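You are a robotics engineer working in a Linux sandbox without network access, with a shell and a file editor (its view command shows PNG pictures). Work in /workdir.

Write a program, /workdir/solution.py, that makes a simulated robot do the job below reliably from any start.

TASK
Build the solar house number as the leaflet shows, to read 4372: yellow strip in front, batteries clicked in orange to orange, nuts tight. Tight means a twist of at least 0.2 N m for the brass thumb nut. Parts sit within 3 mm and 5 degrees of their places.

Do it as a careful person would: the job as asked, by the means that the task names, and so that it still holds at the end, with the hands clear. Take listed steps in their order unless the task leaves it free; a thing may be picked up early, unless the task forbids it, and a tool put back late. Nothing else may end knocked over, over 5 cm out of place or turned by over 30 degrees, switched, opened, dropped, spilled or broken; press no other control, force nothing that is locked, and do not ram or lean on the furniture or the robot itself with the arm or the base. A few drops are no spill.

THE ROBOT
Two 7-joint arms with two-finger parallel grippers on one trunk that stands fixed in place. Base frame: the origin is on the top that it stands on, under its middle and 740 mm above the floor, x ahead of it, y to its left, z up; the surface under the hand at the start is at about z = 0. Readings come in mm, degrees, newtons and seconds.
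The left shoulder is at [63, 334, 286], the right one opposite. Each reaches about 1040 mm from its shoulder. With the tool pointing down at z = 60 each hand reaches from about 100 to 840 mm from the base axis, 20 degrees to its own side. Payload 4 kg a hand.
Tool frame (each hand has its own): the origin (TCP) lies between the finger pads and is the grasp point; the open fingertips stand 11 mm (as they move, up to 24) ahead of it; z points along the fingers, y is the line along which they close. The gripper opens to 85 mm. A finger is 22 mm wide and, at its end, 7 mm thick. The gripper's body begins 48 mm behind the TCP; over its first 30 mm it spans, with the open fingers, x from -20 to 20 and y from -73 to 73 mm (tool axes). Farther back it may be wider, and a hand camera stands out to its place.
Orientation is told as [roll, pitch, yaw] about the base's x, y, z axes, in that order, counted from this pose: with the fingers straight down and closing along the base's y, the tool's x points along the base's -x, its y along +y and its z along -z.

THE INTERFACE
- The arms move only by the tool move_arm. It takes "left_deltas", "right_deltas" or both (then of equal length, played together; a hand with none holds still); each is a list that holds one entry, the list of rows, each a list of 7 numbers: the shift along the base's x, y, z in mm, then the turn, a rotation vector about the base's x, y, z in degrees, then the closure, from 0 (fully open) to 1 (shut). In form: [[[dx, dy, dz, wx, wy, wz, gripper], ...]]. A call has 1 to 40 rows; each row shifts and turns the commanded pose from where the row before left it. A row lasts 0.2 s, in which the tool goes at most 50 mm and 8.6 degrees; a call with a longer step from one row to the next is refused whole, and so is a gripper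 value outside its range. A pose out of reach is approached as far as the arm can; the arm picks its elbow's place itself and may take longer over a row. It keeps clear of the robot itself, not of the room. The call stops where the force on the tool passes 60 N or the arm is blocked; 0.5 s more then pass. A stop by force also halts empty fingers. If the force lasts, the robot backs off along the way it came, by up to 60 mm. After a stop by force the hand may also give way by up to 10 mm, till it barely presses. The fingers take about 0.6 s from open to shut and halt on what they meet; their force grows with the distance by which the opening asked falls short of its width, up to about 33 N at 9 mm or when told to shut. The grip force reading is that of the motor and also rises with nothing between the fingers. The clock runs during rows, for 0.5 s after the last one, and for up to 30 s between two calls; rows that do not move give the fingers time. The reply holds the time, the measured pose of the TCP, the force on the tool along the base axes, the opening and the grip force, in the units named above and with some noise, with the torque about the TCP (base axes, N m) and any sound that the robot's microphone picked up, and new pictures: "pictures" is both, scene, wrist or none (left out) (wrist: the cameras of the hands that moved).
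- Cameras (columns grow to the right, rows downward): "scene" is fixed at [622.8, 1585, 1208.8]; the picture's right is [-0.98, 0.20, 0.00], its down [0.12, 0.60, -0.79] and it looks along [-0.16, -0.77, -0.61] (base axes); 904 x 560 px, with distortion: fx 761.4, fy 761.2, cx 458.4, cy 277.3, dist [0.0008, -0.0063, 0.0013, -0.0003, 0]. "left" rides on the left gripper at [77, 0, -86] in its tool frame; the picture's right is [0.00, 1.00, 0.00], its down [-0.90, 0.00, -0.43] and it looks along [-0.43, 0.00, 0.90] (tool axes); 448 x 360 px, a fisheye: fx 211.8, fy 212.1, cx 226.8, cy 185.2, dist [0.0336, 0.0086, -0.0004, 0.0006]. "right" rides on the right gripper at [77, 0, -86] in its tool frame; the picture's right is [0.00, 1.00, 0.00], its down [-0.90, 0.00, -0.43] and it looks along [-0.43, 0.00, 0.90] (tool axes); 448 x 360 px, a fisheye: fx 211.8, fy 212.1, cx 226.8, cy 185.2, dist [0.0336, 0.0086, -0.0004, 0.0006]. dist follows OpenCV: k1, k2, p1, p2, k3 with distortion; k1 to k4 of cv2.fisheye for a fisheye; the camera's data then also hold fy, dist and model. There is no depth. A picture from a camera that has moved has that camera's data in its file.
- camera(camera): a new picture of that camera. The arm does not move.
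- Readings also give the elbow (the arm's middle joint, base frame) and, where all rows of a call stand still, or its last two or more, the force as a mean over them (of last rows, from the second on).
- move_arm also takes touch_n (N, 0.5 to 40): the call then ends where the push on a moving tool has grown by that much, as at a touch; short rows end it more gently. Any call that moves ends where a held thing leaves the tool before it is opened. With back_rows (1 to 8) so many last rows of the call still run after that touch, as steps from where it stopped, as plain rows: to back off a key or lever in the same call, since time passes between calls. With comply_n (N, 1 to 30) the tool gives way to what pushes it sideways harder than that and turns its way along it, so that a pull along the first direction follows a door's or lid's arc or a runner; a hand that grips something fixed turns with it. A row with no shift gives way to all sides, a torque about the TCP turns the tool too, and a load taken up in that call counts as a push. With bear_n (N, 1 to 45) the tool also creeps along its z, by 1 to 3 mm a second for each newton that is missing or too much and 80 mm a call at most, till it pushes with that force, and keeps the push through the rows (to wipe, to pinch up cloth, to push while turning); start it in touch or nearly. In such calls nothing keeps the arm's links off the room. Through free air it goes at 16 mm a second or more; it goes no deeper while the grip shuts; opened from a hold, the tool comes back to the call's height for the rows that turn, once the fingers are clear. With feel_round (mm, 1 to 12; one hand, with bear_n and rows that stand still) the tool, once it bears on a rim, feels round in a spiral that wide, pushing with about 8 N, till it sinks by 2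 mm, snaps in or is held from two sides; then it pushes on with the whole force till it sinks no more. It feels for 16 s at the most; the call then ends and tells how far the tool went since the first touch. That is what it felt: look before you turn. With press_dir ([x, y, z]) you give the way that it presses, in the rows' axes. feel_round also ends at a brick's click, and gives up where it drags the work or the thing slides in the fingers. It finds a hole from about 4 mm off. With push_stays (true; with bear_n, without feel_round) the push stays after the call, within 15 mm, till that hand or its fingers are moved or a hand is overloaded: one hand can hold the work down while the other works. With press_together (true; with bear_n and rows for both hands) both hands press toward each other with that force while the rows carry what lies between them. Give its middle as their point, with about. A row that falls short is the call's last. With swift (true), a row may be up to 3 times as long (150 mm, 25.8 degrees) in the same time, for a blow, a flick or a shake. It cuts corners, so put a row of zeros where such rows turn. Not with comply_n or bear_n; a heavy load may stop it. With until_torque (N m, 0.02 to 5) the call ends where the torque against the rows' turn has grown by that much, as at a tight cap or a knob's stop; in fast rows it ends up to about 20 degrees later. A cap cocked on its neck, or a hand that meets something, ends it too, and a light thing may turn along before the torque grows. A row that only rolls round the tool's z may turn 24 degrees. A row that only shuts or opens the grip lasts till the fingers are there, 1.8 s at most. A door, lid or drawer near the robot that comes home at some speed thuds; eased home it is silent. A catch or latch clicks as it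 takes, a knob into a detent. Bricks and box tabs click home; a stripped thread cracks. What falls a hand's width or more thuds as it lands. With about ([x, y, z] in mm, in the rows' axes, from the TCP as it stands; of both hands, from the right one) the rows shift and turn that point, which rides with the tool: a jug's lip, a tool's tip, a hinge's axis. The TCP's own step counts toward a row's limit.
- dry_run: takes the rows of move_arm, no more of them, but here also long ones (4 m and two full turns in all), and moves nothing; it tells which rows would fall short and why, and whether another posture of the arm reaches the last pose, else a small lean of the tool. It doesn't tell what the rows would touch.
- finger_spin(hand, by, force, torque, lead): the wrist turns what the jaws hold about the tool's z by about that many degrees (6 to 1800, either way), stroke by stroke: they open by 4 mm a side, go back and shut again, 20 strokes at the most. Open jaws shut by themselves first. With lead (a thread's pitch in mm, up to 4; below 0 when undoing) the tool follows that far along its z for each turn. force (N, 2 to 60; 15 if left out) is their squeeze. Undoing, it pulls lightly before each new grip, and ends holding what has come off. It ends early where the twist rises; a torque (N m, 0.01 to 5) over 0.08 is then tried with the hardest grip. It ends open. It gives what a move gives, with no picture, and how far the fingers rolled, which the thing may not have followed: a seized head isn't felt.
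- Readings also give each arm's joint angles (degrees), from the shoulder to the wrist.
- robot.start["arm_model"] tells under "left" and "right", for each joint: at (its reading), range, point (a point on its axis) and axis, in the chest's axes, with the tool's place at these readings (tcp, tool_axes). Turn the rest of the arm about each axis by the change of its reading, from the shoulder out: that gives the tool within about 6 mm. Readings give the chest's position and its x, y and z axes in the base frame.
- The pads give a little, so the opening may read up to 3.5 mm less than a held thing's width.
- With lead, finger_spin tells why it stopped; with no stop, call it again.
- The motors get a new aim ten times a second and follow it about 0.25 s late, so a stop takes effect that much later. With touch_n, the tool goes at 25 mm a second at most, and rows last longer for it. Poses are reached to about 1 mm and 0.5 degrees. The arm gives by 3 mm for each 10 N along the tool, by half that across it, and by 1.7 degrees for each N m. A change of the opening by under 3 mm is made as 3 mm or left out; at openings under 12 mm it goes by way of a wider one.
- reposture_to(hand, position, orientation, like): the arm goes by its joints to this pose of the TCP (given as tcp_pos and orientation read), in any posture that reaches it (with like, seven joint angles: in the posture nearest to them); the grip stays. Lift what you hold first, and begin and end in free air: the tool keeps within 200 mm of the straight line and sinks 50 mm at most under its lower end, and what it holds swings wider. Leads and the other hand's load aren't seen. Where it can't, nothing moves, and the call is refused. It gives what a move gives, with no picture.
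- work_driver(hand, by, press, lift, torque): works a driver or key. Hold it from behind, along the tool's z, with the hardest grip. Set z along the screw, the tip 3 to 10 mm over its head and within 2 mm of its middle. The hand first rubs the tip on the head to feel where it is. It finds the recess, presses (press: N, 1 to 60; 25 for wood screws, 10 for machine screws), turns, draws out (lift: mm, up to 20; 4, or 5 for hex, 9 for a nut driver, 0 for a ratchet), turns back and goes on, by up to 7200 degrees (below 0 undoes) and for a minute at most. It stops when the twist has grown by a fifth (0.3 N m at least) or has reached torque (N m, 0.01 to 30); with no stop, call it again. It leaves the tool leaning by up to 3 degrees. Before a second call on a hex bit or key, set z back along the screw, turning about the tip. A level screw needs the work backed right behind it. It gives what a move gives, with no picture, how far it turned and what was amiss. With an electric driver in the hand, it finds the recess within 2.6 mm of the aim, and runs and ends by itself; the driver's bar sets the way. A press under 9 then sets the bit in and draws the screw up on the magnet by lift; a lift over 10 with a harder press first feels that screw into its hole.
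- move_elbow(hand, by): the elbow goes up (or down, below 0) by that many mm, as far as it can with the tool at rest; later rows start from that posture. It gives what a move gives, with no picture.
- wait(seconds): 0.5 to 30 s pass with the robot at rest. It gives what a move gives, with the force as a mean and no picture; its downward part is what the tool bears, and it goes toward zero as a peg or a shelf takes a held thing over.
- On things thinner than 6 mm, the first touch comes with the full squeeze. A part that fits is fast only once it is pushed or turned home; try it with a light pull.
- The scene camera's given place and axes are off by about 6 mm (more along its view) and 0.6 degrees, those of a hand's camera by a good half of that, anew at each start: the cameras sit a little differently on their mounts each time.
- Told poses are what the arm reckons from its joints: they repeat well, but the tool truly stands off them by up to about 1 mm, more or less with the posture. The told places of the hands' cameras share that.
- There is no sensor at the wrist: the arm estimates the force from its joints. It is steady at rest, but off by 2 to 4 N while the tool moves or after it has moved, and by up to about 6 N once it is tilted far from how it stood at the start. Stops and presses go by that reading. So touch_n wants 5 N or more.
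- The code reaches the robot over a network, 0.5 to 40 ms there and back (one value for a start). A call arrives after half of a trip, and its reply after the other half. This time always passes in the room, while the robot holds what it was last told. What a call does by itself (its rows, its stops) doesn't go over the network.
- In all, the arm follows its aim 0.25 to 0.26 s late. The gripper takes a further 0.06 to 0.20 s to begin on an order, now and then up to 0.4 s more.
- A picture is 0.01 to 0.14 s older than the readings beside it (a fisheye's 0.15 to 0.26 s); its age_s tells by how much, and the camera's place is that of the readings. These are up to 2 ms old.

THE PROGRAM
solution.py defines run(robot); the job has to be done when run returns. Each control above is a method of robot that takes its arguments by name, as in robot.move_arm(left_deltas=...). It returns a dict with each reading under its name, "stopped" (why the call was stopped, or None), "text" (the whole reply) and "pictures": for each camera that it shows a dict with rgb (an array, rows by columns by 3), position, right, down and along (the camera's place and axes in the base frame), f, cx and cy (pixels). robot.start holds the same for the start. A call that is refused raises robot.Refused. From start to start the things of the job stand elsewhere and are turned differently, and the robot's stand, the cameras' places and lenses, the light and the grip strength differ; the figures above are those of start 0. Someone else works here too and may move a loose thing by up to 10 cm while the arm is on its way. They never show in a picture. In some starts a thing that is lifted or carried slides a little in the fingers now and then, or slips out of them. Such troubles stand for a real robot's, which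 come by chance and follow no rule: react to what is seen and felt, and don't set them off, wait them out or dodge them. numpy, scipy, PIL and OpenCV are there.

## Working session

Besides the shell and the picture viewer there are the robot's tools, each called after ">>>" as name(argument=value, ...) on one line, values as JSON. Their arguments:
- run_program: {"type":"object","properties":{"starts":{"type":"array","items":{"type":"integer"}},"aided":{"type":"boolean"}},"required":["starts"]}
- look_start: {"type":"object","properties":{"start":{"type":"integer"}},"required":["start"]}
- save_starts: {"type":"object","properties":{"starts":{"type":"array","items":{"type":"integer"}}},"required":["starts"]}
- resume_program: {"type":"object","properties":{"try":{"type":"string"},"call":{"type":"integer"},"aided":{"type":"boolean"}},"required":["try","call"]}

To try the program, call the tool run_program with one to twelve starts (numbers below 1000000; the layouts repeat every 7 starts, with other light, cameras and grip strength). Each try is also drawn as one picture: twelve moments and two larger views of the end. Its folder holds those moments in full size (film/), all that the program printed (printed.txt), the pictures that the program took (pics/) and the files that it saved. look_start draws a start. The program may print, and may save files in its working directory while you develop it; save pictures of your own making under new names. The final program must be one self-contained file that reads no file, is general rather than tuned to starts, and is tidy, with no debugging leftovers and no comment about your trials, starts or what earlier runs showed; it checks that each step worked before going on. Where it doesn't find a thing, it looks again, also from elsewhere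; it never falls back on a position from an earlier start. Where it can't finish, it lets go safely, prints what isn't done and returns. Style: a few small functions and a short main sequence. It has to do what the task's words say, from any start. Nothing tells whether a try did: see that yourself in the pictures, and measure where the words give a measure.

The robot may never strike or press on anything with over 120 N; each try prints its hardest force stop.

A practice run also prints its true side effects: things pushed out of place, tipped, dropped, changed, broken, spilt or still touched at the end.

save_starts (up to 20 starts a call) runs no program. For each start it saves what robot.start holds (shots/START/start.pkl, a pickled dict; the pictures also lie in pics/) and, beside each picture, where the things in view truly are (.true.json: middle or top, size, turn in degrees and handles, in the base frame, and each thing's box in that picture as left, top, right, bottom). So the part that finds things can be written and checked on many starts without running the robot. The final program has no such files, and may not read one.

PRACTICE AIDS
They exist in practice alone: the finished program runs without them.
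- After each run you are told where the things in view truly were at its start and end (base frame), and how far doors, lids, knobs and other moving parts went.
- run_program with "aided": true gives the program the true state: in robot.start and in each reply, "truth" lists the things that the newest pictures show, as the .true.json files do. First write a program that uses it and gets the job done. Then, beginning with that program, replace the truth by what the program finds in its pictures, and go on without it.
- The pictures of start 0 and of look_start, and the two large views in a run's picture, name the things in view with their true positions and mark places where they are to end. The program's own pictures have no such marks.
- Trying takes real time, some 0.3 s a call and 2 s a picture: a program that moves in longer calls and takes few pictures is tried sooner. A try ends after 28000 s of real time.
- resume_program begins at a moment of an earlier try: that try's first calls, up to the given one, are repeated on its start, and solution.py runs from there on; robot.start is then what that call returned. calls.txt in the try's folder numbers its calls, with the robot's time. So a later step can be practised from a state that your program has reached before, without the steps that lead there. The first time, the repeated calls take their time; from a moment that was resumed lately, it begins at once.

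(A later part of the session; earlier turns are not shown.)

```bash
cd /workdir; cat src/a_geometry.py src/b_parts.py src/c_arm.py
```

```text
import contextlib
import functools
import itertools

import cv2
import numpy as np
from scipy.sparse.csgraph import dijkstra
from scipy.spatial.transform import Rotation

HANDS = ("left", "right")
X, Y, Z = np.eye(3)


# ---------------------------------------------------------------- poses and solids

def pose(position=(0, 0, 0), rotation=np.eye(3)):
    matrix = np.eye(4)
    matrix[:3, :3], matrix[:3, 3] = rotation, position
    return matrix


def shift(x=0.0, y=0.0, z=0.0):
    return pose((x, y, z))


def turn(x=0.0, y=0.0, z=0.0):
    """The pose that turns by this rotation vector, in degrees."""
    return pose(rotation=Rotation.from_rotvec([x, y, z], degrees=True).as_matrix())


def inverse(matrix):
    return pose(-matrix[:3, :3].T @ matrix[:3, 3], matrix[:3, :3].T)


def place(matrix, points):
    return np.asarray(points, float) @ matrix[:3, :3].T + matrix[:3, 3]


def step_between(start, end):
    """Shift and rotation vector, in the outer frame, that lead from one pose to another."""
    spin = Rotation.from_matrix(end[:3, :3] @ start[:3, :3].T).as_rotvec(degrees=True)
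    return np.r_[end[:3, 3] - start[:3, 3], spin]


def advance(start, step, pivot=None):
    """The pose reached from the start by a shift and a turn about the outer frame's axes, through its origin or a pivot."""
    pivot = start[:3, 3] if pivot is None else pivot
    return shift(*pivot + step[:3]) @ turn(*step[3:]) @ shift(*-pivot) @ start


def gap(start, end):
    """Distance and angle between two poses."""
    step = step_between(start, end)
    return np.linalg.norm(step[:3]), np.linalg.norm(step[3:])


def unit(vectors):
    return vectors / (np.linalg.norm(vectors, axis=-1, keepdims=True) + 1e-12)


def heading(matrix):
    return np.degrees(np.arctan2(matrix[1, 0], matrix[0, 0]))


def slant(matrix):
    return np.degrees(np.arccos(np.clip(matrix[2, 2], -1, 1)))


def prism(bottom, top, colour):
    """A convex solid between two rings of corners; colour None stands for one whose edges are not used."""
    return np.array(bottom, float), np.array(top, float), colour


def box(xs, ys, zs, colour):
    ring = [(xs[0], ys[0]), (xs[1], ys[0]), (xs[1], ys[1]), (xs[0], ys[1])]
    return prism(*[[(x, y, z) for x, y in ring] for z in zs], colour)


def rod(start, end, radius, colour, end_radius=None, sides=20):
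    axis = unit(np.subtract(end, start, dtype=float))
    across = unit(np.cross(axis, Y if abs(axis[1]) < 0.9 else X))
    angles = np.arange(sides)[:, None] * 2 * np.pi / sides
    ring = (np.cos(angles) * across + np.sin(angles) * np.cross(axis, across)) * (1 + 3.3 / sides ** 2)
    return prism(start + radius * ring, end + (end_radius or radius) * ring, colour)


class Shape:
    """A union of convex solids, with their faces and edges laid out for ray casting."""

    def __init__(self, solids):
        corners, normals, offsets, edges, owners = [], [], [], [], []
        for index, (bottom, top, _) in enumerate(solids):
            count, corner, face = len(bottom), len(corners), len(normals)
            middle = (bottom.mean(0) + top.mean(0)) / 2
            for a, b, c in [(bottom[i], bottom[i - 1], top[i]) for i in range(count)] + [bottom[:3], top[:3]]:
                normal = unit(np.cross(b - a, c - a))
                normals.append(normal * np.sign(normal @ (a - middle)))
                offsets.append(normals[-1] @ a)
                owners.append(index)
            for i in range(count):
                a, b, side = corner + i, corner + (i - 1) % count, face + i
                edges += [(a, b, side, face + count), (a + count, b + count, side, face + count + 1),
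                          (a, a + count, side, face + (i + 1) % count)]
            corners += [*bottom, *top]
        self.corners, self.normals, self.offsets = np.array(corners), np.array(normals), np.array(offsets)
        self.edges, self.owners = np.array(edges), np.array(owners)
        self.first_faces = np.searchsorted(owners, np.arange(len(solids)))
        self.colours = np.array([solids[owner][2] or (np.nan,) * 3 for owner in owners], float)
        self.pieces = [((bottom.mean(0) + top.mean(0)) / 2, colour) for bottom, top, colour in solids]
        self.bounds = np.array([self.corners.min(0), self.corners.max(0)])

    def cast(self, origins, rays):
        """Depth (inf for a miss) and face of each ray's first hit."""
        origins, rays = np.broadcast_arrays(origins, rays + 1e-9)
        depth, face = np.full(len(rays), np.inf), np.zeros(len(rays), int)
        slabs = (self.bounds[:, None] - origins) / rays
        near = slabs.min(0).max(1) < slabs.max(0).min(1)
        if near.any():
            slope = rays[near] @ self.normals.T + 1e-12
            reach = (self.offsets - origins[near] @ self.normals.T) / slope
            inward = np.where(slope < 0, reach, -np.inf)
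            enter = np.maximum.reduceat(inward, self.first_faces, axis=1)
            leave = np.minimum.reduceat(np.where(slope > 0, reach, np.inf), self.first_faces, axis=1)
            enter[(enter > leave) | (enter < 0)] = np.inf
            depth[near] = enter.min(1)
            face[near] = np.where(self.owners == enter.argmin(1)[:, None], inward, -np.inf).argmax(1)
        return depth, face

    def front_edges(self, origin):
        """The edges of the coloured faces that are turned to the origin."""
        facing = (self.normals @ origin > self.offsets) & ~np.isnan(self.colours[:, 0])
        return self.edges[facing[self.edges[:, 2:]].any(1)]

    def distance(self, points):
        """A lower bound of each point's distance from the shape."""
        distance = np.linalg.norm(points - np.clip(points, *self.bounds), axis=-1)
        near = distance < 100
        beyond_faces = np.maximum.reduceat(points[near] @ self.normals.T - self.offsets, self.first_faces, axis=1)
        distance[near] = np.maximum(beyond_faces.min(1), distance[near])
        return distance


# ---------------------------------------------------------------- the kit
# Each part has x to the right, -y to the front and z up, as the leaflet shows it.

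WOOD, BLACK, GREY, WHITE = (200, 168, 118), (48, 47, 50), (100, 102, 108), (215, 213, 208)
STEEL, YELLOW, BRASS, SHADOW = (170, 168, 165), (215, 190, 100), (170, 135, 40), (45, 37, 22)
ORANGE, GREEN, BLUE, TIN = (205, 105, 35), (45, 125, 65), (32, 38, 72), (105, 88, 65)
SLOTS, BAYS, STUDS = (-102, -34, 34, 102), (-66, 0, 66), (-150, 150)
DIGITS = {  # the stroke of each digit on its tile, as (x, z)
    "2": [(-13, 58), (-8, 67), (1, 68), (9, 62), (9, 52), (-11, 24), (18, 24)],
    "3": [(-11, 64), (-3, 69), (6, 66), (9, 57), (3, 47), (-3, 46), (7, 41), (10, 31), (4, 22), (-5, 21), (-12, 25)],
    "4": [(8, 18), (8, 70), (-14, 39), (17, 39)],
    "5": [(12, 67), (-7, 67), (-7, 47), (3, 49), (10, 42), (10, 30), (3, 22), (-6, 21), (-13, 25)],
    "7": [(-16, 66), (12, 66), (-8, 20)]}


def frame_solids():
    solids = [box((-164, 164), (-39.4, 39.4), (0, 13), BLACK), box((-50.3, 50.3), (-34.1, -21.8), (13, 14.3), YELLOW)]
    solids += [box((max(x - 9.5, -139), min(x + 9.5, 139)), (-10, 10), (13, 78), BLACK) for x in range(-136, 137, 68)]
    for x in STUDS:
        solids += [rod((x, 0, 13), (x, 0, 106), 7.8, BLACK), rod((x, 0, 106), (x, 0, 127.5), 3, STEEL),
                   rod((x, 0, 127.5), (x, 0, 129), 3, STEEL, end_radius=2)]
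    return solids


def rail_solids():
    solids = [box((-165, 165), (-24, 24), (0, 11), GREY), box((-129, 129), (-26.3, -23.9), (2, 9), YELLOW)]
    for x in BAYS:
        solids += [box((x + 25.8, x + 28.7), (-7.8, 7.8), (10, 22), ORANGE),
                   box((x - 28.7, x - 25.8), (-7.8, 7.8), (10, 22), STEEL),
                   box((x + 16.1, x + 24.1), (-17.4, -15.4), (10, 11.2), WHITE),
                   box((x + 19.1, x + 21.1), (-20.4, -12.4), (10, 11.2), WHITE)]
    return solids + [rod((x, 0, -0.1), (x, 0, 11.1), 3.9, SHADOW) for x in STUDS]


def hood_solids():
    return [box((-165, 165), (-23.9, 23.9), (0, 5.6), BLACK), box((-105.7, 105.7), (-23.9, 23.9), (5, 23.4), BLACK),
            box((-100.5, 100.5), (-20.3, 20.3), (20, 23.7), BLUE)]


def battery_solids():
    return [rod((-24.6, 0, 0), (9.2, 0, 0), 6.9, GREEN), rod((9.2, 0, 0), (23.4, 0, 0), 6.9, ORANGE),
            rod((-24.8, 0, 0), (-24, 0, 0), 4.9, TIN), rod((23, 0, 0), (25, 0, 0), 2.6, TIN)]


def nut_solids():
    return [rod((0, 0, 0), (0, 0, 6), 8, BRASS), rod((0, 0, 6), (0, 0, 16), 13.1, BRASS),
            rod((0, 0, -0.1), (0, 0, 16.1), 3.4, SHADOW)]


def stand_solids():
    """The mast and the columns of the arms."""
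    return [rod((0, 0, 0), (0, 0, 48), 52, None), box((-100, 80), (-30, 30), (48, 112), None),
            rod((10, 0, 100), (-210, 0, 900), 24, None, sides=12),
            *[rod((60, y, z), (60, y, 240), radius, None) for y in (330, -330) for z, radius in ((0, 50), (50, 64))]]


class Kind:
    """A sort of thing: its shape, its number, the height at which it is laid out, how it may fall and be pinched.

    A fall is a tilt about x, a tilt about y and the height of the lowest corner.
    A pinch is a point, the direction across the pads, the width there and how far the tips reach below the point.
    """

    def __init__(self, name, solids, count=1, height=0, falls=(), pinches=()):
        self.name, self.shape, self.count, self.rest, self.pinches = name, Shape(solids), count, shift(z=height), pinches
        self.middle, self.falls = self.shape.bounds.mean(0), []
        for about_x, about_y, above in falls:
            tilted = turn(x=about_x) @ turn(y=about_y) @ shift(*-self.middle)
            self.falls.append(shift(z=above - self.lowest(tilted)) @ tilted)

    def lowest(self, where):
        return place(where, self.shape.corners)[:, 2].min()


ALONG = (0, -20, 20, -50, 50, -85, 85)
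FRAME = Kind("frame", frame_solids())
RAIL = Kind("rail", rail_solids(), falls=[(0, 0, 5), (0, 6, 0), (0, -6, 0), (180, 0, 0), (146, 0, 0), (-146, 0, 0)],
            pinches=[((x, -1.1, 6), Y, 50.3, 4) for x in ALONG])
HOOD = Kind("hood", hood_solids(), falls=[(0, 0, 5), (0, 6, 0), (90, 0, 0), (180, 0, 0)],
            pinches=[((x, 0, 12), across, width, 9) for x in ALONG for across, width in ((Y, 48), (Z, 23.7))])
TILE = Kind("tile", [box((-29.8, 29.8), (-3.95, 3.95), (0, 89.4), WHITE)], 5, 8,
            falls=list(itertools.product(range(0, 91, 15), (0, 30, 60, 90), (4, 18))),
            pinches=[((0, 0, 76), Y, 9, 17), ((0, 0, 76), X, 59.6, 3), ((0, 0, 45), X, 59.6, 3)])
BATTERY = Kind("battery", battery_solids(), 3, 13, falls=[(0, 0, 0)],
               pinches=[((0, 0, 0), Y, 13.7, 3.7), *[((0, y, 0), X, 49.5, 3.7) for y in (0, -6, 6)]])
NUT = Kind("nut", nut_solids(), 2, falls=[(0, 0, 8), (50, 0, 0), (90, 0, 0), (180, 0, 0)],
           pinches=[((0, 0, 11), turn(z=yaw)[:3, 0], 25.6, 3.7) for yaw in range(0, 180, 30)])
LEAFLET = Kind("leaflet", [prism(*[[(x, -96, 4), (x, -93, 2), (x, 57, 263), (x, 54, 265)] for x in (-210, 210)], WHITE),
                           prism(*[[(x, -85, 0), (x, 96, 0), (x, 55, 245)] for x in (-170, 170)], None)])
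STAND = Kind("stand", stand_solids())
WALL = Kind("wall", [box((-2000, 2000), (0, 500), (0, 2000), None)])


class Part:
    """A thing whose pose is kept relative to what carries it: an arm, another part or, with None, the table."""

    def __init__(self, kind, local, carrier=None):
        self.kind, self.local, self.carrier = kind, local, carrier
        self.digit, self.grip, self.fallen = None, None, False

    @property
    def pose(self):
        return self.local if self.carrier is None else self.carrier.pose @ self.local

    @property
    def middle(self):
        return place(self.pose, self.kind.middle)

    @property
    def tilt(self):
        return slant(self.pose)

    def overlaps(self, other):
        core = self.kind.middle + 0.07 * (np.indices((11, 11, 11)).reshape(3, -1).T - 5) * np.ptp(self.kind.shape.bounds, axis=0)
        return other.kind.shape.distance(place(inverse(other.pose) @ self.pose, core)).min() <= 0


# ---------------------------------------------------------------- arms

TOOL_DOWN = np.diag([-1.0, 1.0, -1.0, 1.0])
UPPER_ARM, FOREARM, WRIST_TO_TCP = 420.8, 314.4, 309.5
PAD = 10  # half the width of a finger pad
LIMIT_MARGIN = np.array([6, 6, 6, 2.5, 6, 5, 8])
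ELBOW, HAND, FINGERS = 6, 12, 20  # where these begin in the list of an arm's balls


def fingertip(width):
    """How far the fingertips stand ahead of the TCP at this opening."""
    return np.sqrt(57.15 ** 2 - (width / 2 - 4.9) ** 2) - 32.6


def hand_balls(width):
    """Balls (x, y, z, radius) in the tool frame that fill the gripper, its camera and the wrist."""
    tip = fingertip(width)
    balls = [(0, 0, -100, 44), (0, 0, -145, 44), (0, 0, -195, 45), (0, 0, -250, 56),
             (76, 0, -98, 24), (50, 0, -115, 20), (58, 28, -158, 24), (58, -28, -158, 24)]
    for side in (-1, 1):
        balls += [(x, side * (width / 2 + 4), tip - up, 4.5) for x in (-7, 7) for up in (4.5, 16, 28)]
        balls += [(0, side * (width / 2 + 13), tip - 50, 19), (0, side * (width / 4 + 32), -64, 20)]
    return np.array(balls, float)


def zyz_angles(rotations, flip):
    sign = -1 if flip else 1
    r = rotations
    return np.stack([np.arctan2(sign * r[:, 1, 2], sign * r[:, 0, 2]), sign * np.arccos(np.clip(r[:, 2, 2], -1, 1)),
                     np.arctan2(sign * r[:, 2, 1], -sign * r[:, 2, 0])], 1)


def waypoints(targets):
    """Poses at short steps along straight moves through the targets."""
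    for start, end in zip(targets, targets[1:]):
        step = step_between(start, end)
        count = int(max(np.linalg.norm(step[:3]) / 15, np.linalg.norm(step[3:]) / 6)) + 1
        yield from [advance(start, step * (index + 1) / count) for index in range(count)]


class Chain:
    """The kinematics of one arm; postures are rows of seven joint angles."""

    def __init__(self, model, chest):
        self.limits = np.transpose(model["range"]) + [LIMIT_MARGIN, -LIMIT_MARGIN]
        self.limits[0, [0, 1, 3]], self.limits[1, 0] = (-140, -45, 18), 105  # the arm stays in front, its elbow bent
        self.lay_out(np.add(model["point"], chest), unit(np.array(model["axis"])),
                     pose(np.add(model["tcp"], chest), np.transpose(model["tool_axes"])))
        self.lay_out(*[part[0] for part in self.frames(-np.array([model["at"]]))])
        self.signs = np.round(self.axes.sum(1))
        self.shoulder = np.array([*self.points[0, :2], self.points[1, 2]])

    def lay_out(self, points, axes, tool):
        self.points, self.axes, self.tool, self.twists = points, axes, tool, np.zeros((7, 1, 4, 4))
        self.twists[:, 0, :3] = np.stack([np.cross(axes, column) for column in (X, Y, Z, -points)], 2)

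    def frames(self, postures):
        """Joint points, joint axes and tool pose of each posture."""
        angles = np.radians(postures).T[..., None, None]
        turns = np.eye(4) + np.sin(angles) * self.twists + (1 - np.cos(angles)) * (self.twists @ self.twists)
        links = np.stack(list(itertools.accumulate(turns, np.matmul)), 1)
        points, axes = [(links[..., :3, :3] @ vectors[..., None])[..., 0] for vectors in (self.points, self.axes)]
        return points + links[..., :3, 3], axes, links[:, -1] @ self.tool

    def allows(self, postures):
        return ((postures > self.limits[0]) & (postures < self.limits[1])).all(-1)

    def spans(self, target):
        return 245 < np.linalg.norm(place(target, (0, 0, -WRIST_TO_TCP)) - self.shoulder) < UPPER_ARM + FOREARM - 8

    def converge(self, postures, target):
        """The postures near the given ones that reach the target, and which of them do."""
        for _ in range(3):
            points, axes, tools = self.frames(postures)
            spin = np.cross(tools[:, :3, :3], target[:3, :3], axis=-2).sum(2) / 2
            error = np.c_[target[:3, 3] - tools[:, :3, 3], 300 * spin]
            columns = np.concatenate([np.cross(axes, tools[:, None, :3, 3] - points), 300 * axes], 2)
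            weights = np.linalg.solve(columns.transpose(0, 2, 1) @ columns + 4 * np.eye(6), error[..., None])
            postures = postures + np.degrees(columns @ weights)[..., 0]
        return postures, (np.linalg.norm(error, axis=1) < 1) & self.allows(postures)

    def postures(self, target):
        """Postures that reach the target with the elbow at various places, and how far it is swung aside in each."""
        reach = place(target, (0, 0, -WRIST_TO_TCP)) - self.shoulder
        length, line = np.linalg.norm(reach), unit(reach)
        along = (UPPER_ARM ** 2 - FOREARM ** 2 + length ** 2) / (2 * length)
        up = unit(Z - line * line[2])
        swivel = np.radians([0, -8, 8, -18, 18, -30, 30, -45, 45, -60, 60])[:, None]
        outward = np.cos(swivel) * up + np.sin(swivel) * np.cross(line, up)
        elbow = line * along + np.sqrt(UPPER_ARM ** 2 - along ** 2) * outward
        upper, lower, hinge = unit(elbow), unit(reach - elbow), unit(np.cross(elbow, reach))
        upper_frame = np.stack([np.cross(hinge, upper), hinge, upper], 2)
        wrist_frame = np.stack([np.cross(hinge, lower), hinge, lower], 1) @ target[:3, :3] @ self.tool[:3, :3].T
        bend = np.arccos((upper * lower).sum(1))
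        seeds = np.degrees(np.concatenate([np.c_[zyz_angles(upper_frame, a), bend, zyz_angles(wrist_frame, b)]
                                           for a in (0, 1) for b in (0, 1)])) * self.signs
        postures, reached = self.converge(seeds, target)
        reached &= (np.abs(postures[:, 2]) < 110) & (np.abs(postures[:, 4]) < 120)
        return postures[reached], np.degrees(np.abs(np.tile(swivel[:, 0], 4)))[reached]

    def awkwardness(self, postures):
        """A cost for twisted links, a wrist that is bent back and joints near their limits."""
        cramp = np.clip(20 - np.minimum(postures - self.limits[0], self.limits[1] - postures), 0, None)
        return 0.3 * np.abs(postures[..., [2, 4]]).sum(-1) + 100 * (postures[..., 5] < 8) + cramp @ [1, 1, 1, 0.5, 1, 1, 2]

    def follow(self, postures, targets):
        """The postures passed from each given one on straight tool moves through the targets, and which get through."""
        passed, through = [postures], np.ones(len(postures), bool)
        for target in waypoints(targets):
            postures, reached = self.converge(postures, target)
            through &= reached & (np.abs(postures - passed[-1]).max(1) < 25)
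            passed.append(postures)
        return np.stack(passed, 1), through

    def balls(self, postures, tool_balls):
        """Centres and radii of the balls that fill the arm from the shoulder to what it holds."""
        points, axes, tools = self.frames(postures)
        shoulder, elbow, wrist = np.broadcast_to(self.shoulder, points[:, 0].shape), points[:, 3], points[:, 5]
        links = [shoulder + share * (elbow - shoulder) for share in (0, .17, .33, .5, .67, .83, 1)]
        links += [elbow + share * (wrist - elbow) for share in (.2, .4, .6, .8, 1)]
        hand = tool_balls[:, :3] @ tools[:, :3, :3].transpose(0, 2, 1) + tools[:, None, :3, 3]
        radii = [62, 64, 66, 60, 58, 60, 66, 58, 50, 42, 48, 54]
        return np.concatenate([np.stack(links, 1), hand], 1), np.r_[radii, tool_balls[:, 3]]
```

```bash
cd /workdir; cat src/d_vision.py src/e_robot.py
```

```text
# ---------------------------------------------------------------- measuring in pictures

SIDE_SHADE = np.array([0.78, 0.72, 0.63])
TINTS = {  # ranges of green against purple, red against blue, and log brightness
    WOOD: ((0.01, 0.065), (0.11, 0.28), (-0.55, 9)), BLACK: ((-0.3, 0.1), (-1, 0.3), (-9, -0.75)),
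    GREY: ((-0.05, 0.05), (-0.08, 0.07), (-0.75, -0.1)), WHITE: ((-0.05, 0.05), (-0.08, 0.1), (0.05, 9)),
    BLUE: ((-1, 0.03), (-1, 0.01), (-9, 9)), GREEN: ((0.2, 2), (-1, 0.2), (-9, 9)),
    ORANGE: ((-1, -0.01), (0.15, 1), (-9, 9)), YELLOW: ((0.06, 0.3), (0.11, 1), (-9, 9)),
    BRASS: ((0.07, 0.4), (0.11, 1), (-9, 9))}


def likeness(image, colour):
    """From 0 to 1, how much each pixel looks like a thing of this colour."""
    red, green, blue = np.moveaxis(image + 8, -1, 0)
    total = red + green + blue
    features = np.stack([(2 * green - red - blue) / total, (red - blue) / total, np.log(total / 500)], -1)
    low, high = np.transpose(TINTS[colour])
    return np.float32(np.clip(0.5 + np.minimum(features - low, high - features) / [0.03, 0.05, 0.25], 0, 1).prod(-1))


def finger_solids(width):
    """The pads, whose outlines are used, and the links and body that only hide things."""
    tip, inner = fingertip(width) - 1.2, width / 2 - 0.45
    solids = [box((-22, 22), (-48, 48), (-140, -48), None)]
    for side in (-1, 1):
        links = (([(inner + 5, tip - 4), (inner + 14, tip - 4), (inner + 19, tip - 38), (inner + 5, tip - 38)], 9),
                 ([(inner - 2, tip - 34), (inner + 34, tip - 38), (76, -90), (0, -80)], 22))
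        solids += [prism(*[[(x, side * y, z) for y, z in ring] for x in (-half, half)], None) for ring, half in links]
        solids.append(box((-9.55, 9.55), (side * inner, side * (inner + 7.9)), (tip - 37.5, tip), BLACK))
    return solids


class View:
    """A hand camera's picture, balanced so that the table has the colour WOOD."""

    def __init__(self, picture, arm):
        self.arm, self.tool, self.fingers = arm, arm.pose, Shape(finger_solids(arm.width))
        self.focal, self.centre = np.array([picture["f"], picture["fy"]]), np.array([picture["cx"], picture["cy"]])
        self.angles = np.linspace(0, np.pi, 3000)
        self.radii = self.angles * np.polyval([*picture["dist"][::-1], 1], np.minimum(self.angles, 1.5) ** 2)
        image = np.float32(picture["rgb"])
        red, green, blue = image[:240:3, ::3].reshape(-1, 3).T + 1
        wooden = (red > 70) & (np.abs(green / red - 0.84) < 0.13) & (np.abs(blue / red - 0.58) < 0.2)
        table = np.median([red[wooden], green[wooden], blue[wooden]], axis=1) if wooden.sum() > 300 else WOOD
        self.image = image * np.float32(np.divide(WOOD, table))
        self.likeness = functools.cache(functools.partial(likeness, self.image))
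        self.clear = np.ones(image.shape[:2], np.float32)
        self.hide([arm, arm.load] if arm.load else [arm])

    @property
    def camera(self):
        return self.tool @ self.arm.camera.local

    def pixels(self, points):
        local = place(inverse(self.camera), points)
        angle = np.arctan2(np.linalg.norm(local[..., :2], axis=-1), local[..., 2])
        return self.centre + self.focal * unit(local[..., :2]) * np.interp(angle, self.angles, self.radii)[..., None]

    def rays(self, pixels):
        flat = (pixels - self.centre) / self.focal
        angle = np.interp(np.linalg.norm(flat, axis=-1, keepdims=True), self.radii, self.angles)
        return np.concatenate([unit(flat) * np.sin(angle), np.cos(angle)], -1) @ self.camera[:3, :3].T

    def shows(self, pixels):
        size = np.array(self.image.shape[1::-1])
        inside = ((pixels > 3) & (pixels < size - 4)).all(-1)
        return inside & (np.linalg.norm(pixels - self.centre, axis=-1) < size[0] / 2)

    def colours(self, pixels, image=None):
        grid = np.float32(pixels)
        return cv2.remap(self.image if image is None else image, grid[..., 0], grid[..., 1], cv2.INTER_LINEAR)

    def body(self, part):
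        """Shape and pose of a part; an arm stands for its fingers as they were in this picture."""
        if part is self.arm:
            return self.fingers, self.tool
        return part.kind.shape, self.tool @ part.local if part.carrier is self.arm else part.pose

    def hide(self, parts):
        """Leave what these parts cover out of searches."""
        rows, columns = self.clear.shape
        pixels = np.stack(np.mgrid[1.5:columns:4, 1.5:rows:4], -1).reshape(-1, 2)
        clear = self.shows(pixels) & (self.render(pixels, parts)[1][:, 0] < 0)
        self.clear *= cv2.resize(np.float32(clear).reshape(columns // 4, -1).T, (columns, rows)) > 0.9

    def render(self, pixels, parts):
        """The colour expected at each pixel, and the part and face that give it."""
        rays, origin = self.rays(pixels), self.camera[:3, 3]
        depth, colour = np.full(len(rays), np.inf), np.tile(np.float64(WOOD), (len(rays), 1))
        hits = np.full((len(rays), 2), -1)
        for index, (shape, where) in enumerate(map(self.body, parts)):
            reach, face = shape.cast(place(inverse(where), origin), rays @ where[:3, :3])
            nearer = reach < depth
            light = np.clip(shape.normals[face[nearer]] @ where[2, :3], 0, 1)[:, None]
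            colour[nearer] = shape.colours[face[nearer]] * (SIDE_SHADE + light * (1 - SIDE_SHADE))
            depth[nearer], hits[nearer, 0], hits[nearer, 1] = reach[nearer], index, face[nearer]
        return colour, hits


def edge_samples(view, part, others):
    """Points on the part's edges that should show clearly, with their pixels, normals and colour steps."""
    shape, where = view.body(part)
    edges = shape.front_edges(place(inverse(where), view.camera[:3, 3]))
    ends = shape.corners[edges[:, :2]]
    lengths = np.linalg.norm(np.diff(view.pixels(place(where, ends)), axis=1)[:, 0], axis=1)
    counts = np.clip(2.2 * np.sqrt(lengths) - 2, 1, 40).astype(int)
    shares = np.concatenate([np.zeros(0)] + [(np.arange(count) + 0.5) / count for count in counts])[:, None]
    edges, ends = np.repeat(edges, counts, 0), np.repeat(ends, counts, 0)
    points = ends[:, 0] + shares * (ends[:, 1] - ends[:, 0])
    pixels = view.pixels(place(where, points))
    normals = unit(view.pixels(place(where, points + 0.01 * unit(ends[:, 1] - ends[:, 0]))) - pixels)[:, ::-1] * [1, -1]
    probes = pixels[:, None] + np.array([-0.1, 0.1, -1.4, 1.4, -3, 3])[:, None] * normals[:, None]
    parts = [part] + [other for other in [view.arm, *others] if other is not part]
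    colours, hits = view.render(probes.reshape(-1, 2), parts)
    colours, hits = colours.reshape(-1, 6, 3), hits.reshape(-1, 6, 2)[:, :2]
    step = colours[:, 0] - colours[:, 1]
    contrast, clutter = np.linalg.norm(step, axis=1), np.linalg.norm(colours[:, 2:4] - colours[:, :2], axis=2).max(1)
    own = ((hits[..., :1] == 0) & (hits[..., 1:] == edges[:, None, 2:])).any((1, 2))
    if part.kind is TILE:  # the rack may hide a tile's foot; its faint sides tell how it leans
        own &= place(where, points)[:, 2] > 0.7 * place(where, TILE.middle)[2] - 5
    least = 35 if part.kind is TILE and part.fallen else 40
    keep = own & view.shows(pixels) & (contrast > least) & (clutter < contrast / 2) & ~np.isnan(colours).any((1, 2))
    return points[keep], pixels[keep], normals[keep], step[keep]


def match_edges(view, part, others, reach):
    """Where the part's edges are found within reach pixels: points, pixels, normals and weights (0: not found)."""
    points, pixels, normals, steps = edge_samples(view, part, others)
    if not len(points):
        return points, pixels, normals, np.zeros(0)
    offsets = np.arange(-reach - 1, reach + 1.01, 0.25)
    lines = pixels[:, None] + offsets[:, None] * normals[:, None]
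    profiles = sum(view.colours(lines + aside * normals[:, None, ::-1] * [1, -1]) for aside in (-1, 0, 1)) / 3
    hues = unit(steps - 0.8 * steps.mean(1, keepdims=True))
    changes = profiles[:, :-6] - profiles[:, 6:]
    glossy = (part.kind is NUT) & (np.linalg.norm(steps, axis=1, keepdims=True) < 110)  # glare can reverse these steps
    slopes = np.where(glossy, np.linalg.norm(changes, axis=2), np.einsum("nsc,nc->ns", changes, hues))
    before, peak, after, offsets = slopes[:, :-2], slopes[:, 1:-1], slopes[:, 2:], offsets[4:-4]
    merit = np.where((peak >= before) & (peak > after), peak * np.exp(-0.5 * (offsets / (reach + 1)) ** 2), 0)
    best = np.arange(len(points)), merit.argmax(1)
    before, peak, after = before[best], peak[best], after[best]
    found = (merit[best] > 0) & (peak > np.maximum(8, 0.12 * (steps * hues).sum(1)))
    offset = offsets[best[1]] + found * 0.125 * (after - before) / np.maximum(2 * peak - before - after, 1e-6)
    return points, pixels + offset[:, None] * normals, normals, found * np.minimum(peak / 40, 1)


def edge_errors(matches):
    """The distances in pixels between the modelled edges and the found ones, and their weights."""
    errors = [((view.pixels(place(view.body(part)[1], points)) - pixels) * normals).sum(1)
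              for view, part, (points, pixels, normals, _) in matches]
    return np.concatenate(errors), np.concatenate([match[2][3] for match in matches])


def fit(pairs, freedom, others, reaches=(6, 3, 2), pivot=None):
    """Adjust poses until the edges of each (view, part) pair lie on those in the picture.

    freedom gives for each part or camera how far it may be off (mm and degrees, in its carrier's axes).
    Returns how well each part then agrees.
    """
    starts, spread = [item.local for item in freedom], np.concatenate(list(freedom.values()), dtype=float)
    free, state = np.flatnonzero(spread), np.zeros(len(spread))

    def errors_at(values):
        for item, start, step in zip(freedom, starts, (values * spread).reshape(-1, 6)):
            item.local = advance(start, step, pivot)
        return edge_errors(matches)

    for reach in reaches:
        matches = [(view, part, match_edges(view, part, others, reach)) for view, part in pairs]
        errors, weights = errors_at(state)
        slopes = np.transpose([errors_at(state + 1e-3 * axis)[0] - errors for axis in np.eye(len(state))[free]]) / 1e-3
        change = np.zeros(len(free))
        for scale in (reach, reach / 2, reach / 4, reach / 4):
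            trust = weights / (1 + ((errors + slopes @ change) / scale) ** 2) / (0.2 * reach + 0.2) ** 2
            change = -np.linalg.solve(slopes.T * trust @ slopes + np.eye(len(free)), slopes.T * trust @ errors + state[free])
        state[free] += change
        errors_at(state)
    return {part: agreement([match for match in matches if match[1] is part], 0.65 * reach) for _, part in pairs}


def agreement(matches, tolerance):
    """The share of a part's edges that lie on the picture's, in the direction where it is least; nan if hidden."""
    errors, weights = edge_errors(matches)
    if len(errors) < 8:
        return np.nan
    moved = [[(view, part, (points + 0.1 * axis, *rest)) for view, part, (points, *rest) in matches] for axis in (X, Y, Z)]
    sway = unit(np.transpose([edge_errors(shifted)[0] - errors for shifted in moved]))[:, :2] ** 2
    shares = ((weights > 0) & (np.abs(errors) < tolerance)) @ sway / (sway.sum(0) + sway.max(0) + 1e-9)
    return min(shares[sway.sum(0) > 2.5], default=np.nan)


# ---------------------------------------------------------------- finding things

def seen(views, points, colour):
    """For a grid of points, from 1 (this colour) to -1 (wood), with near views counting most; 0 where none shows it."""
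    total = weight = 0
    for view in views:
        pixels = view.pixels(points)
        share = view.colours(pixels, view.clear) * (300 / np.linalg.norm(points - view.camera[:3, 3], axis=-1)) ** 4
        total = total + share * view.colours(pixels, view.likeness(colour) - view.likeness(WOOD))
        weight = weight + share
    return np.float32(total / (weight + 0.005))


def table_grid(centre, radius, step):
    offsets = np.arange(-radius, radius + step, step)
    return np.stack(np.meshgrid(centre[0] + offsets, centre[1] + offsets, [0], indexing="ij"), -1)[:, :, 0]


def marks(kind, rest, margin):
    """Points on a resting part that have a colour (weight above 0) and points around it that lack it (below 0)."""
    corners = place(rest, kind.shape.corners)
    inner, outer = [], []
    for low, high in zip(corners.min(0)[:2], corners.max(0)):
        count = round(0.75 * np.sqrt(high - low))
        middles = low + (np.arange(count) + 0.5) / count * (high - low)
        inner.append(np.r_[middles[0], middles, middles[-1]])
        outer.append(np.r_[low - margin, middles, high + margin])
    inner, outer = [np.stack(np.meshgrid(*axes, [500]), -1).reshape(-1, 3) for axes in (inner, outer)]
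    depth, face = kind.shape.cast(place(inverse(rest), inner), -rest[2, :3])
    colours = [tuple(colour) for colour in kind.shape.colours[face]]
    usable = np.isfinite(depth) & [colour in TINTS for colour in colours]
    inside, around = usable & (inner == outer).all(1), usable & (inner != outer).any(1)
    weights = inside / inside.sum() - around / around.sum()
    return [(*outer[i, :2], round((500 - depth[i]) / 3) * 3, colours[i], weights[i]) for i in np.flatnonzero(usable)]


def likely_poses(kind, rest, views, centre, radius, least):
    """Scores and poses within the radius at which the views show the part's colours, the likeliest first."""
    size = np.ptp(place(rest, kind.shape.corners), axis=0)[:2]
    step = round(np.clip(size.min() / 8, 3, 10))
    border = int(np.linalg.norm(size) / 2 / step) + 4
    points, template = table_grid(centre, radius + border * step, step), marks(kind, rest, 1.3 * step + 2)
    layers = {(z, colour): seen(views, points + z * Z, colour) for z, colour in {m[2:4] for m in template}}
    count = len(points) - 2 * border
    best, best_yaw = np.zeros((2, count, count), np.float32)
    for yaw in np.arange(0, 360, np.degrees(2 * step / size.max())):
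        score = np.zeros_like(best)
        cells = np.rint(place(turn(z=yaw), [mark[:3] for mark in template]) / step).astype(int) + border
        for (row, column, _), (_, _, z, colour, weight) in zip(cells, template):
            score += np.float32(weight) * layers[z, colour][row:row + count, column:column + count]
        best_yaw[score > best], best = yaw, np.maximum(best, score)
    for _ in range(kind.count + 3):
        row, column = np.unravel_index(best.argmax(), best.shape)
        if best[row, column] > least:
            yield best[row, column], shift(*points[row + border, column + border]) @ turn(z=best_yaw[row, column]) @ rest
        cv2.circle(best, (int(column), int(row)), int(size.max() / 2 / step) + 1, 0, -1)


def resemblance(kind, where, views):
    """How well the coloured pieces of a part in this pose show their colours."""
    return np.sum([seen(views, place(where, [[middle]]), colour) for middle, colour in kind.shape.pieces if colour in TINTS])


def back_edge(views, frame):
    """The pose of the table's edge behind the frame: x along it, y away from the table."""
    points = table_grid(frame[:3, 3], 900, 10)
    wooden, depths, options = -seen(views, points, WHITE), np.arange(250, 900, 5), []
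    for yaw in range(-45, 46):
        strips = np.histogram(place(inverse(frame @ turn(z=yaw)), points)[..., 1], depths, weights=wooden)[0]
        beyond = strips[::-1].cumsum()[::-1]
        options.append((beyond.min(), yaw, depths[beyond.argmin()]))
    _, yaw, depth = min(options)
    return frame @ turn(z=yaw) @ shift(y=depth)


def digit_fits(tile, views, parts):
    """How well each digit matches the ink on the tile's front face."""
    xs, zs = np.meshgrid(np.arange(-22, 23, 2), np.arange(14, 77, 2))
    points = place(tile.pose, np.stack([xs, np.full(xs.shape, -4), zs], -1))
    ink, weight = np.zeros((2, *xs.shape))
    for view in views:
        sight = place(inverse(tile.pose), view.camera[:3, 3]) - [0, 0, 45]
        pixels = view.pixels(points)
        shown = view.shows(pixels) & (view.render(pixels.reshape(-1, 2), [tile, view.arm, *parts])[1][:, 0] == 0).reshape(xs.shape)
        if -unit(sight)[1] > 0.25 and shown.mean() > 0.5:
            share, red = shown * (sight[1] / (sight @ sight)) ** 4, view.colours(pixels)[..., 0]
            ink, weight = ink - share * red / red[shown].mean(), weight + share
    fits = dict.fromkeys(DIGITS, 0)
    for digit, stroke in DIGITS.items() if (weight > 0).mean() > 0.7 else ():
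        drawn = cv2.polylines(np.zeros((90, 60), np.float32), [np.add(stroke, (30, 0))], False, 1, 8)
        fits[digit] = np.corrcoef(cv2.blur(drawn, (7, 7))[zs, xs + 30][weight > 0], ink[weight > 0] / weight[weight > 0])[0, 1]
    return fits


def read_digit(tile, views, parts):
    """If the tile's digit is plain to read, note it and turn the tile's pose so that it is in front and upright."""
    start, readings = tile.local, []
    for flip in (turn(), turn(z=180), turn(x=180), turn(y=180)):
        tile.local = start @ shift(*TILE.middle) @ flip @ shift(*-TILE.middle)
        readings += [(fits + 0.05 * tile.local[2, 2], digit, tile.local) for digit, fits in digit_fits(tile, views, parts).items()]
    second, first = sorted(readings, key=lambda reading: reading[0])[-2:]
    tile.digit, tile.local = first[1:] if first[0] > max(0.7, second[0] + 0.08) else (None, start)


# ---------------------------------------------------------------- moving

OPEN, MARGIN, SWITCH_COST = 85, 12, 30
CARRY_HEIGHT, ABOVE_PARTS, ABOVE_LEAFLET = 170, 130, 270


class Setback(Exception):
    """Something went wrong that another attempt may put right."""


class Blocked(Setback):
    """The arm has no free way to where it should go."""


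class Missing(Exception):
    """The job cannot go on."""


class Arm:
    """One arm with its latest readings, its camera and what it holds."""

    def __init__(self, robot, hand):
        self.robot, self.hand, self.closure, self.load, self.kind = robot, hand, 0.0, None, None
        self.chain = Chain(robot.start["arm_model"][hand], robot.start["chest position"])
        self.read(robot.start)
        picture = robot.start["pictures"][hand]
        axes = Rotation.from_matrix(np.transpose([picture["right"], picture["down"], picture["along"]])).as_matrix()
        self.camera = Part(None, inverse(self.pose) @ pose(picture["position"], axes), self)
        self.parked, self.trail = self.joints, [self.joints]

    def read(self, reply):
        def reading(name):
            return np.array(reply[f"{self.hand}_{name}"])

        rotation = Rotation.from_euler("xyz", reading("orientation"), degrees=True).as_matrix()
        self.reply, self.pose = reply, pose(reading("tcp_pos"), rotation) @ TOOL_DOWN
        self.joints, self.width, self.force = reading("joint angles"), reading("grip_width"), reading("ft_force")
        if self.load and self.width < 4:
            raise Setback(f"the {self.load.kind.name} slipped out of the fingers")

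    def play(self, steps, **options):
        rows = [[*map(float, step), self.closure] for step in steps]
        self.read(self.robot.move_arm(**{f"{self.hand}_deltas": [rows]}, **options))

    def move(self, target, pace=35, **options):
        """Go straight to the target; tells whether the call ended early."""
        step = step_between(self.pose, target)
        count = min(int(max(np.linalg.norm(step[:3]) / pace, np.linalg.norm(step[3:]) / 6)) + 1, 40)
        self.play([step / count] * count, **options)
        return bool(self.reply["stopped"])

    def reach(self, target, within=3):
        """Go straight to the target through free air, and correct what the arm falls short."""
        for _ in range(3):
            if self.move(target) or np.linalg.norm(step_between(self.pose, target) / [within, within, 3, 3, 3, 0.7 * within]) < 1:
                break
        if self.reply["stopped"] or gap(self.pose, target)[0] > 5:
            raise Setback("the arm was held up")

    def touch_down(self, target, force, pace=10):
        """Go down toward the target till the hand presses with this force; returns how far above it that is."""
        for _ in range(3):
            before = self.pose[2, 3]
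            if not self.move(shift(z=-6 - 1.2 * force) @ target, pace, touch_n=force):
                raise Setback("nothing was there to touch")
            if min(before - self.pose[2, 3], self.pose[2, 3] - target[2, 3]) < 1.5:
                break
        return self.pose[2, 3] - target[2, 3]

    def aim_jaws(self, width):
        """Set the opening for the next move."""
        self.closure = float(np.clip(1 - width / OPEN, 0, 1))

    def grip(self, width):
        self.aim_jaws(width)
        self.play(np.zeros((1, 6)))

    def swing(self, goal):
        """Go to a posture by the joints."""
        self.trail = [goal, self.joints, *self.trail[:22]]
        for posture in np.linspace(self.joints, goal, int(np.abs(goal - self.joints).max() / 60) + 2)[1:]:
            tool = self.chain.frames([posture])[2][0] @ TOOL_DOWN
            orientation = Rotation.from_matrix(tool[:3, :3]).as_euler("xyz", degrees=True)
            try:
                self.read(self.robot.reposture_to(hand=self.hand, position=tool[:3, 3].tolist(),
                                                  orientation=orientation.tolist(), like=posture.tolist()))
            except self.robot.Refused:
                for tool in self.chain.frames(np.linspace(self.joints, posture, 5)[1:])[2]:
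                    self.reach(tool)
            if self.reply["stopped"]:
                raise Setback("the arm was held up")

    def look(self):
        self.play(np.zeros((1, 6)), pictures="wrist")
        return View(self.reply["pictures"][self.hand], self)

    def balls(self):
        """Balls in the tool frame that fill the hand and what it holds."""
        return np.concatenate([hand_balls(self.width), *([load_balls(self.load)] if self.load else [])])


def load_balls(part):
    low, high = part.kind.shape.bounds
    counts = np.ceil((high - low) / 26).astype(int)
    cell = (high - low) / counts
    centres = place(part.local, low + (np.indices(counts).reshape(3, -1).T + 0.5) * cell)
    return np.c_[centres, np.full(len(centres), np.linalg.norm(cell) / 2)]


def ball_gaps(centres, radii, other_centres, other_radii):
    """How far each ball is from the nearest of the other balls."""
    distances = np.linalg.norm(centres[..., None, :] - other_centres[..., None, :, :], axis=-1)
    return (distances - other_radii).min(-1) - radii


class Bench:
    """The two arms and what is known of the things around them. One arm works while the other is parked."""

    def __init__(self, robot):
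        self.arms = [Arm(robot, hand) for hand in HANDS]
        self.parts, self.floor, self.active = [Part(STAND, shift())], ABOVE_LEAFLET, self.arms[0]
        self.frame, self.lost, self.bare, self.failed, self.random = None, {}, [], [], np.random.default_rng(0)

    def other(self, arm):
        return self.arms[arm is self.arms[0]]

    def room(self, arm, postures, balls, floor, taken=None, beside=None):
        """The least free distance around the arm in each posture.

        The fingers may touch the part to be taken; the other arm is parked or in the posture beside.
        """
        other = self.other(arm)
        centres, radii = arm.chain.balls(postures, balls)
        neighbour = other.chain.balls([other.parked if beside is None else beside], hand_balls(OPEN))
        gaps = [ball_gaps(centres, radii, *neighbour) - 10, centres[:, ELBOW:, 2] - radii[ELBOW:] - floor,
                ball_gaps(centres[:, HAND:], radii[HAND:], centres[:, :ELBOW], radii[:ELBOW]) - 5]
        for part in self.parts:
            if part is not arm.load:
                some = slice(ELBOW // 2, FINGERS if part is taken else None)
                gaps.append(part.kind.shape.distance(place(inverse(part.pose), centres[:, some])) - radii[some])
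        return np.concatenate(gaps, 1).min(1)

    def approach(self, arm, targets, balls, width=OPEN, taken=None):
        """Cost and posture at the first target from which straight moves lead safely through the rest; inf if none."""
        if all(map(arm.chain.spans, targets)):
            postures, swivel = arm.chain.postures(targets[0])
            clear = self.room(arm, postures, balls, self.floor) > MARGIN / 2
            ways, through = arm.chain.follow(postures[clear], targets if clear.any() else [])
            costs = swivel[clear] + arm.chain.awkwardness(ways).max(1) + 0.1 * np.abs(ways[:, 0] - arm.joints).max(1)
            for index in [index for index in costs.argsort() if through[index]][:6]:
                if self.room(arm, ways[index], hand_balls(width), 0, taken).min() > 0.5:
                    return costs[index], ways[index, 0]
        return np.inf, None

    def route(self, arm, goal, clearance):
        """The quickest way to the goal through earlier and random postures that keeps this clearance; empty if none."""
        def room(postures):
            return self.room(arm, postures, arm.balls(), self.floor, beside=self.other(arm).joints)

        def passable(start, end):
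            postures = np.linspace(start, end, int(np.abs(end - start).max() / 2.5) + 2)
            away = np.abs(postures[:, None] - nodes[:2]).max(2)
            return (room(postures) > np.minimum((room(nodes[:2]) - 4 + clearance / 20 * away).min(1), clearance)).all()

        nodes = arm.joints + self.random.choice([0, 0.25, 0.5, 0.75, 1], (500, 1)) * (goal - arm.joints)
        nodes += self.random.normal(size=(500, 7)) * [30, 25, 15, 25, 15, 20, 20] * self.random.uniform(0.1, 1.5, (500, 1))
        nodes = np.r_[[arm.parked], arm.trail, nodes[arm.chain.allows(nodes)]]
        nodes = np.r_[[arm.joints, goal], nodes[room(nodes) > clearance][:130]]
        lengths, checked = np.linalg.norm((nodes[:, None] - nodes) * [1, 1, 1, 1, 1, 1, 0.5], axis=2) + 15, set()
        for _ in range(400):
            path, before = [1], dijkstra(lengths, indices=0, return_predecessors=True)[1]
            while path[0] > 0:
                path.insert(0, before[path[0]])
            if path[0] < 0:
                break
            for a, b in set(zip(path, path[1:])) - checked:
                checked.add((a, b))
                lengths[a, b] = lengths[b, a] = lengths[a, b] * passable(nodes[a], nodes[b])
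            if lengths[path[:-1], path[1:]].all():
                return nodes[path[1:]]
        return []

    def travel(self, arm, goal):
        if np.ptp(arm.chain.balls([arm.joints, goal], arm.balls())[0], axis=0).max() > 10:
            way = next(filter(len, (self.route(arm, goal, clearance) for clearance in (30, 20, 12, 6))), None)
            if way is None:
                raise Blocked("no free way for the arm")
            for posture in way:
                arm.swing(posture)

    def bring(self, arm, goal):
        """Park the other arm and take this one to the posture."""
        self.active, other = arm, self.other(arm)
        self.travel(other, other.parked)
        self.travel(arm, goal)

    def look_at(self, point, towards, distance=320):
        """A view of the point from about this direction, or None if no hand gets there."""
        arms = [self.active] if self.active.load else self.arms
        for lean in (0, 18):
            options = []
            for arm, spin, roll in itertools.product(arms, range(0, 360, 90) if lean else [0], range(0, 360, 45)):
                camera = shift(*point) @ facing(towards) @ turn(z=spin) @ turn(x=lean) @ turn(z=roll) @ shift(z=-distance)
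                cost, posture = self.approach(arm, [camera @ shift(*-arm.camera.local[:3, 3])], arm.balls())
                options.append((cost + SWITCH_COST * (arm is not self.active), arm, posture))
            cost, arm, posture = min(options, key=lambda option: option[0])
            if cost < np.inf:
                with contextlib.suppress(Blocked):
                    self.bring(arm, posture)
                    return arm.look()
        return None


def facing(direction, across=(0.1, 1, 0)):
    """The turn of a tool that comes from this direction and closes about along across."""
    along = -unit(np.asarray(direction, float))
    ahead = unit(np.cross(across, along))
    return pose(rotation=np.c_[ahead, np.cross(along, ahead), along])
```

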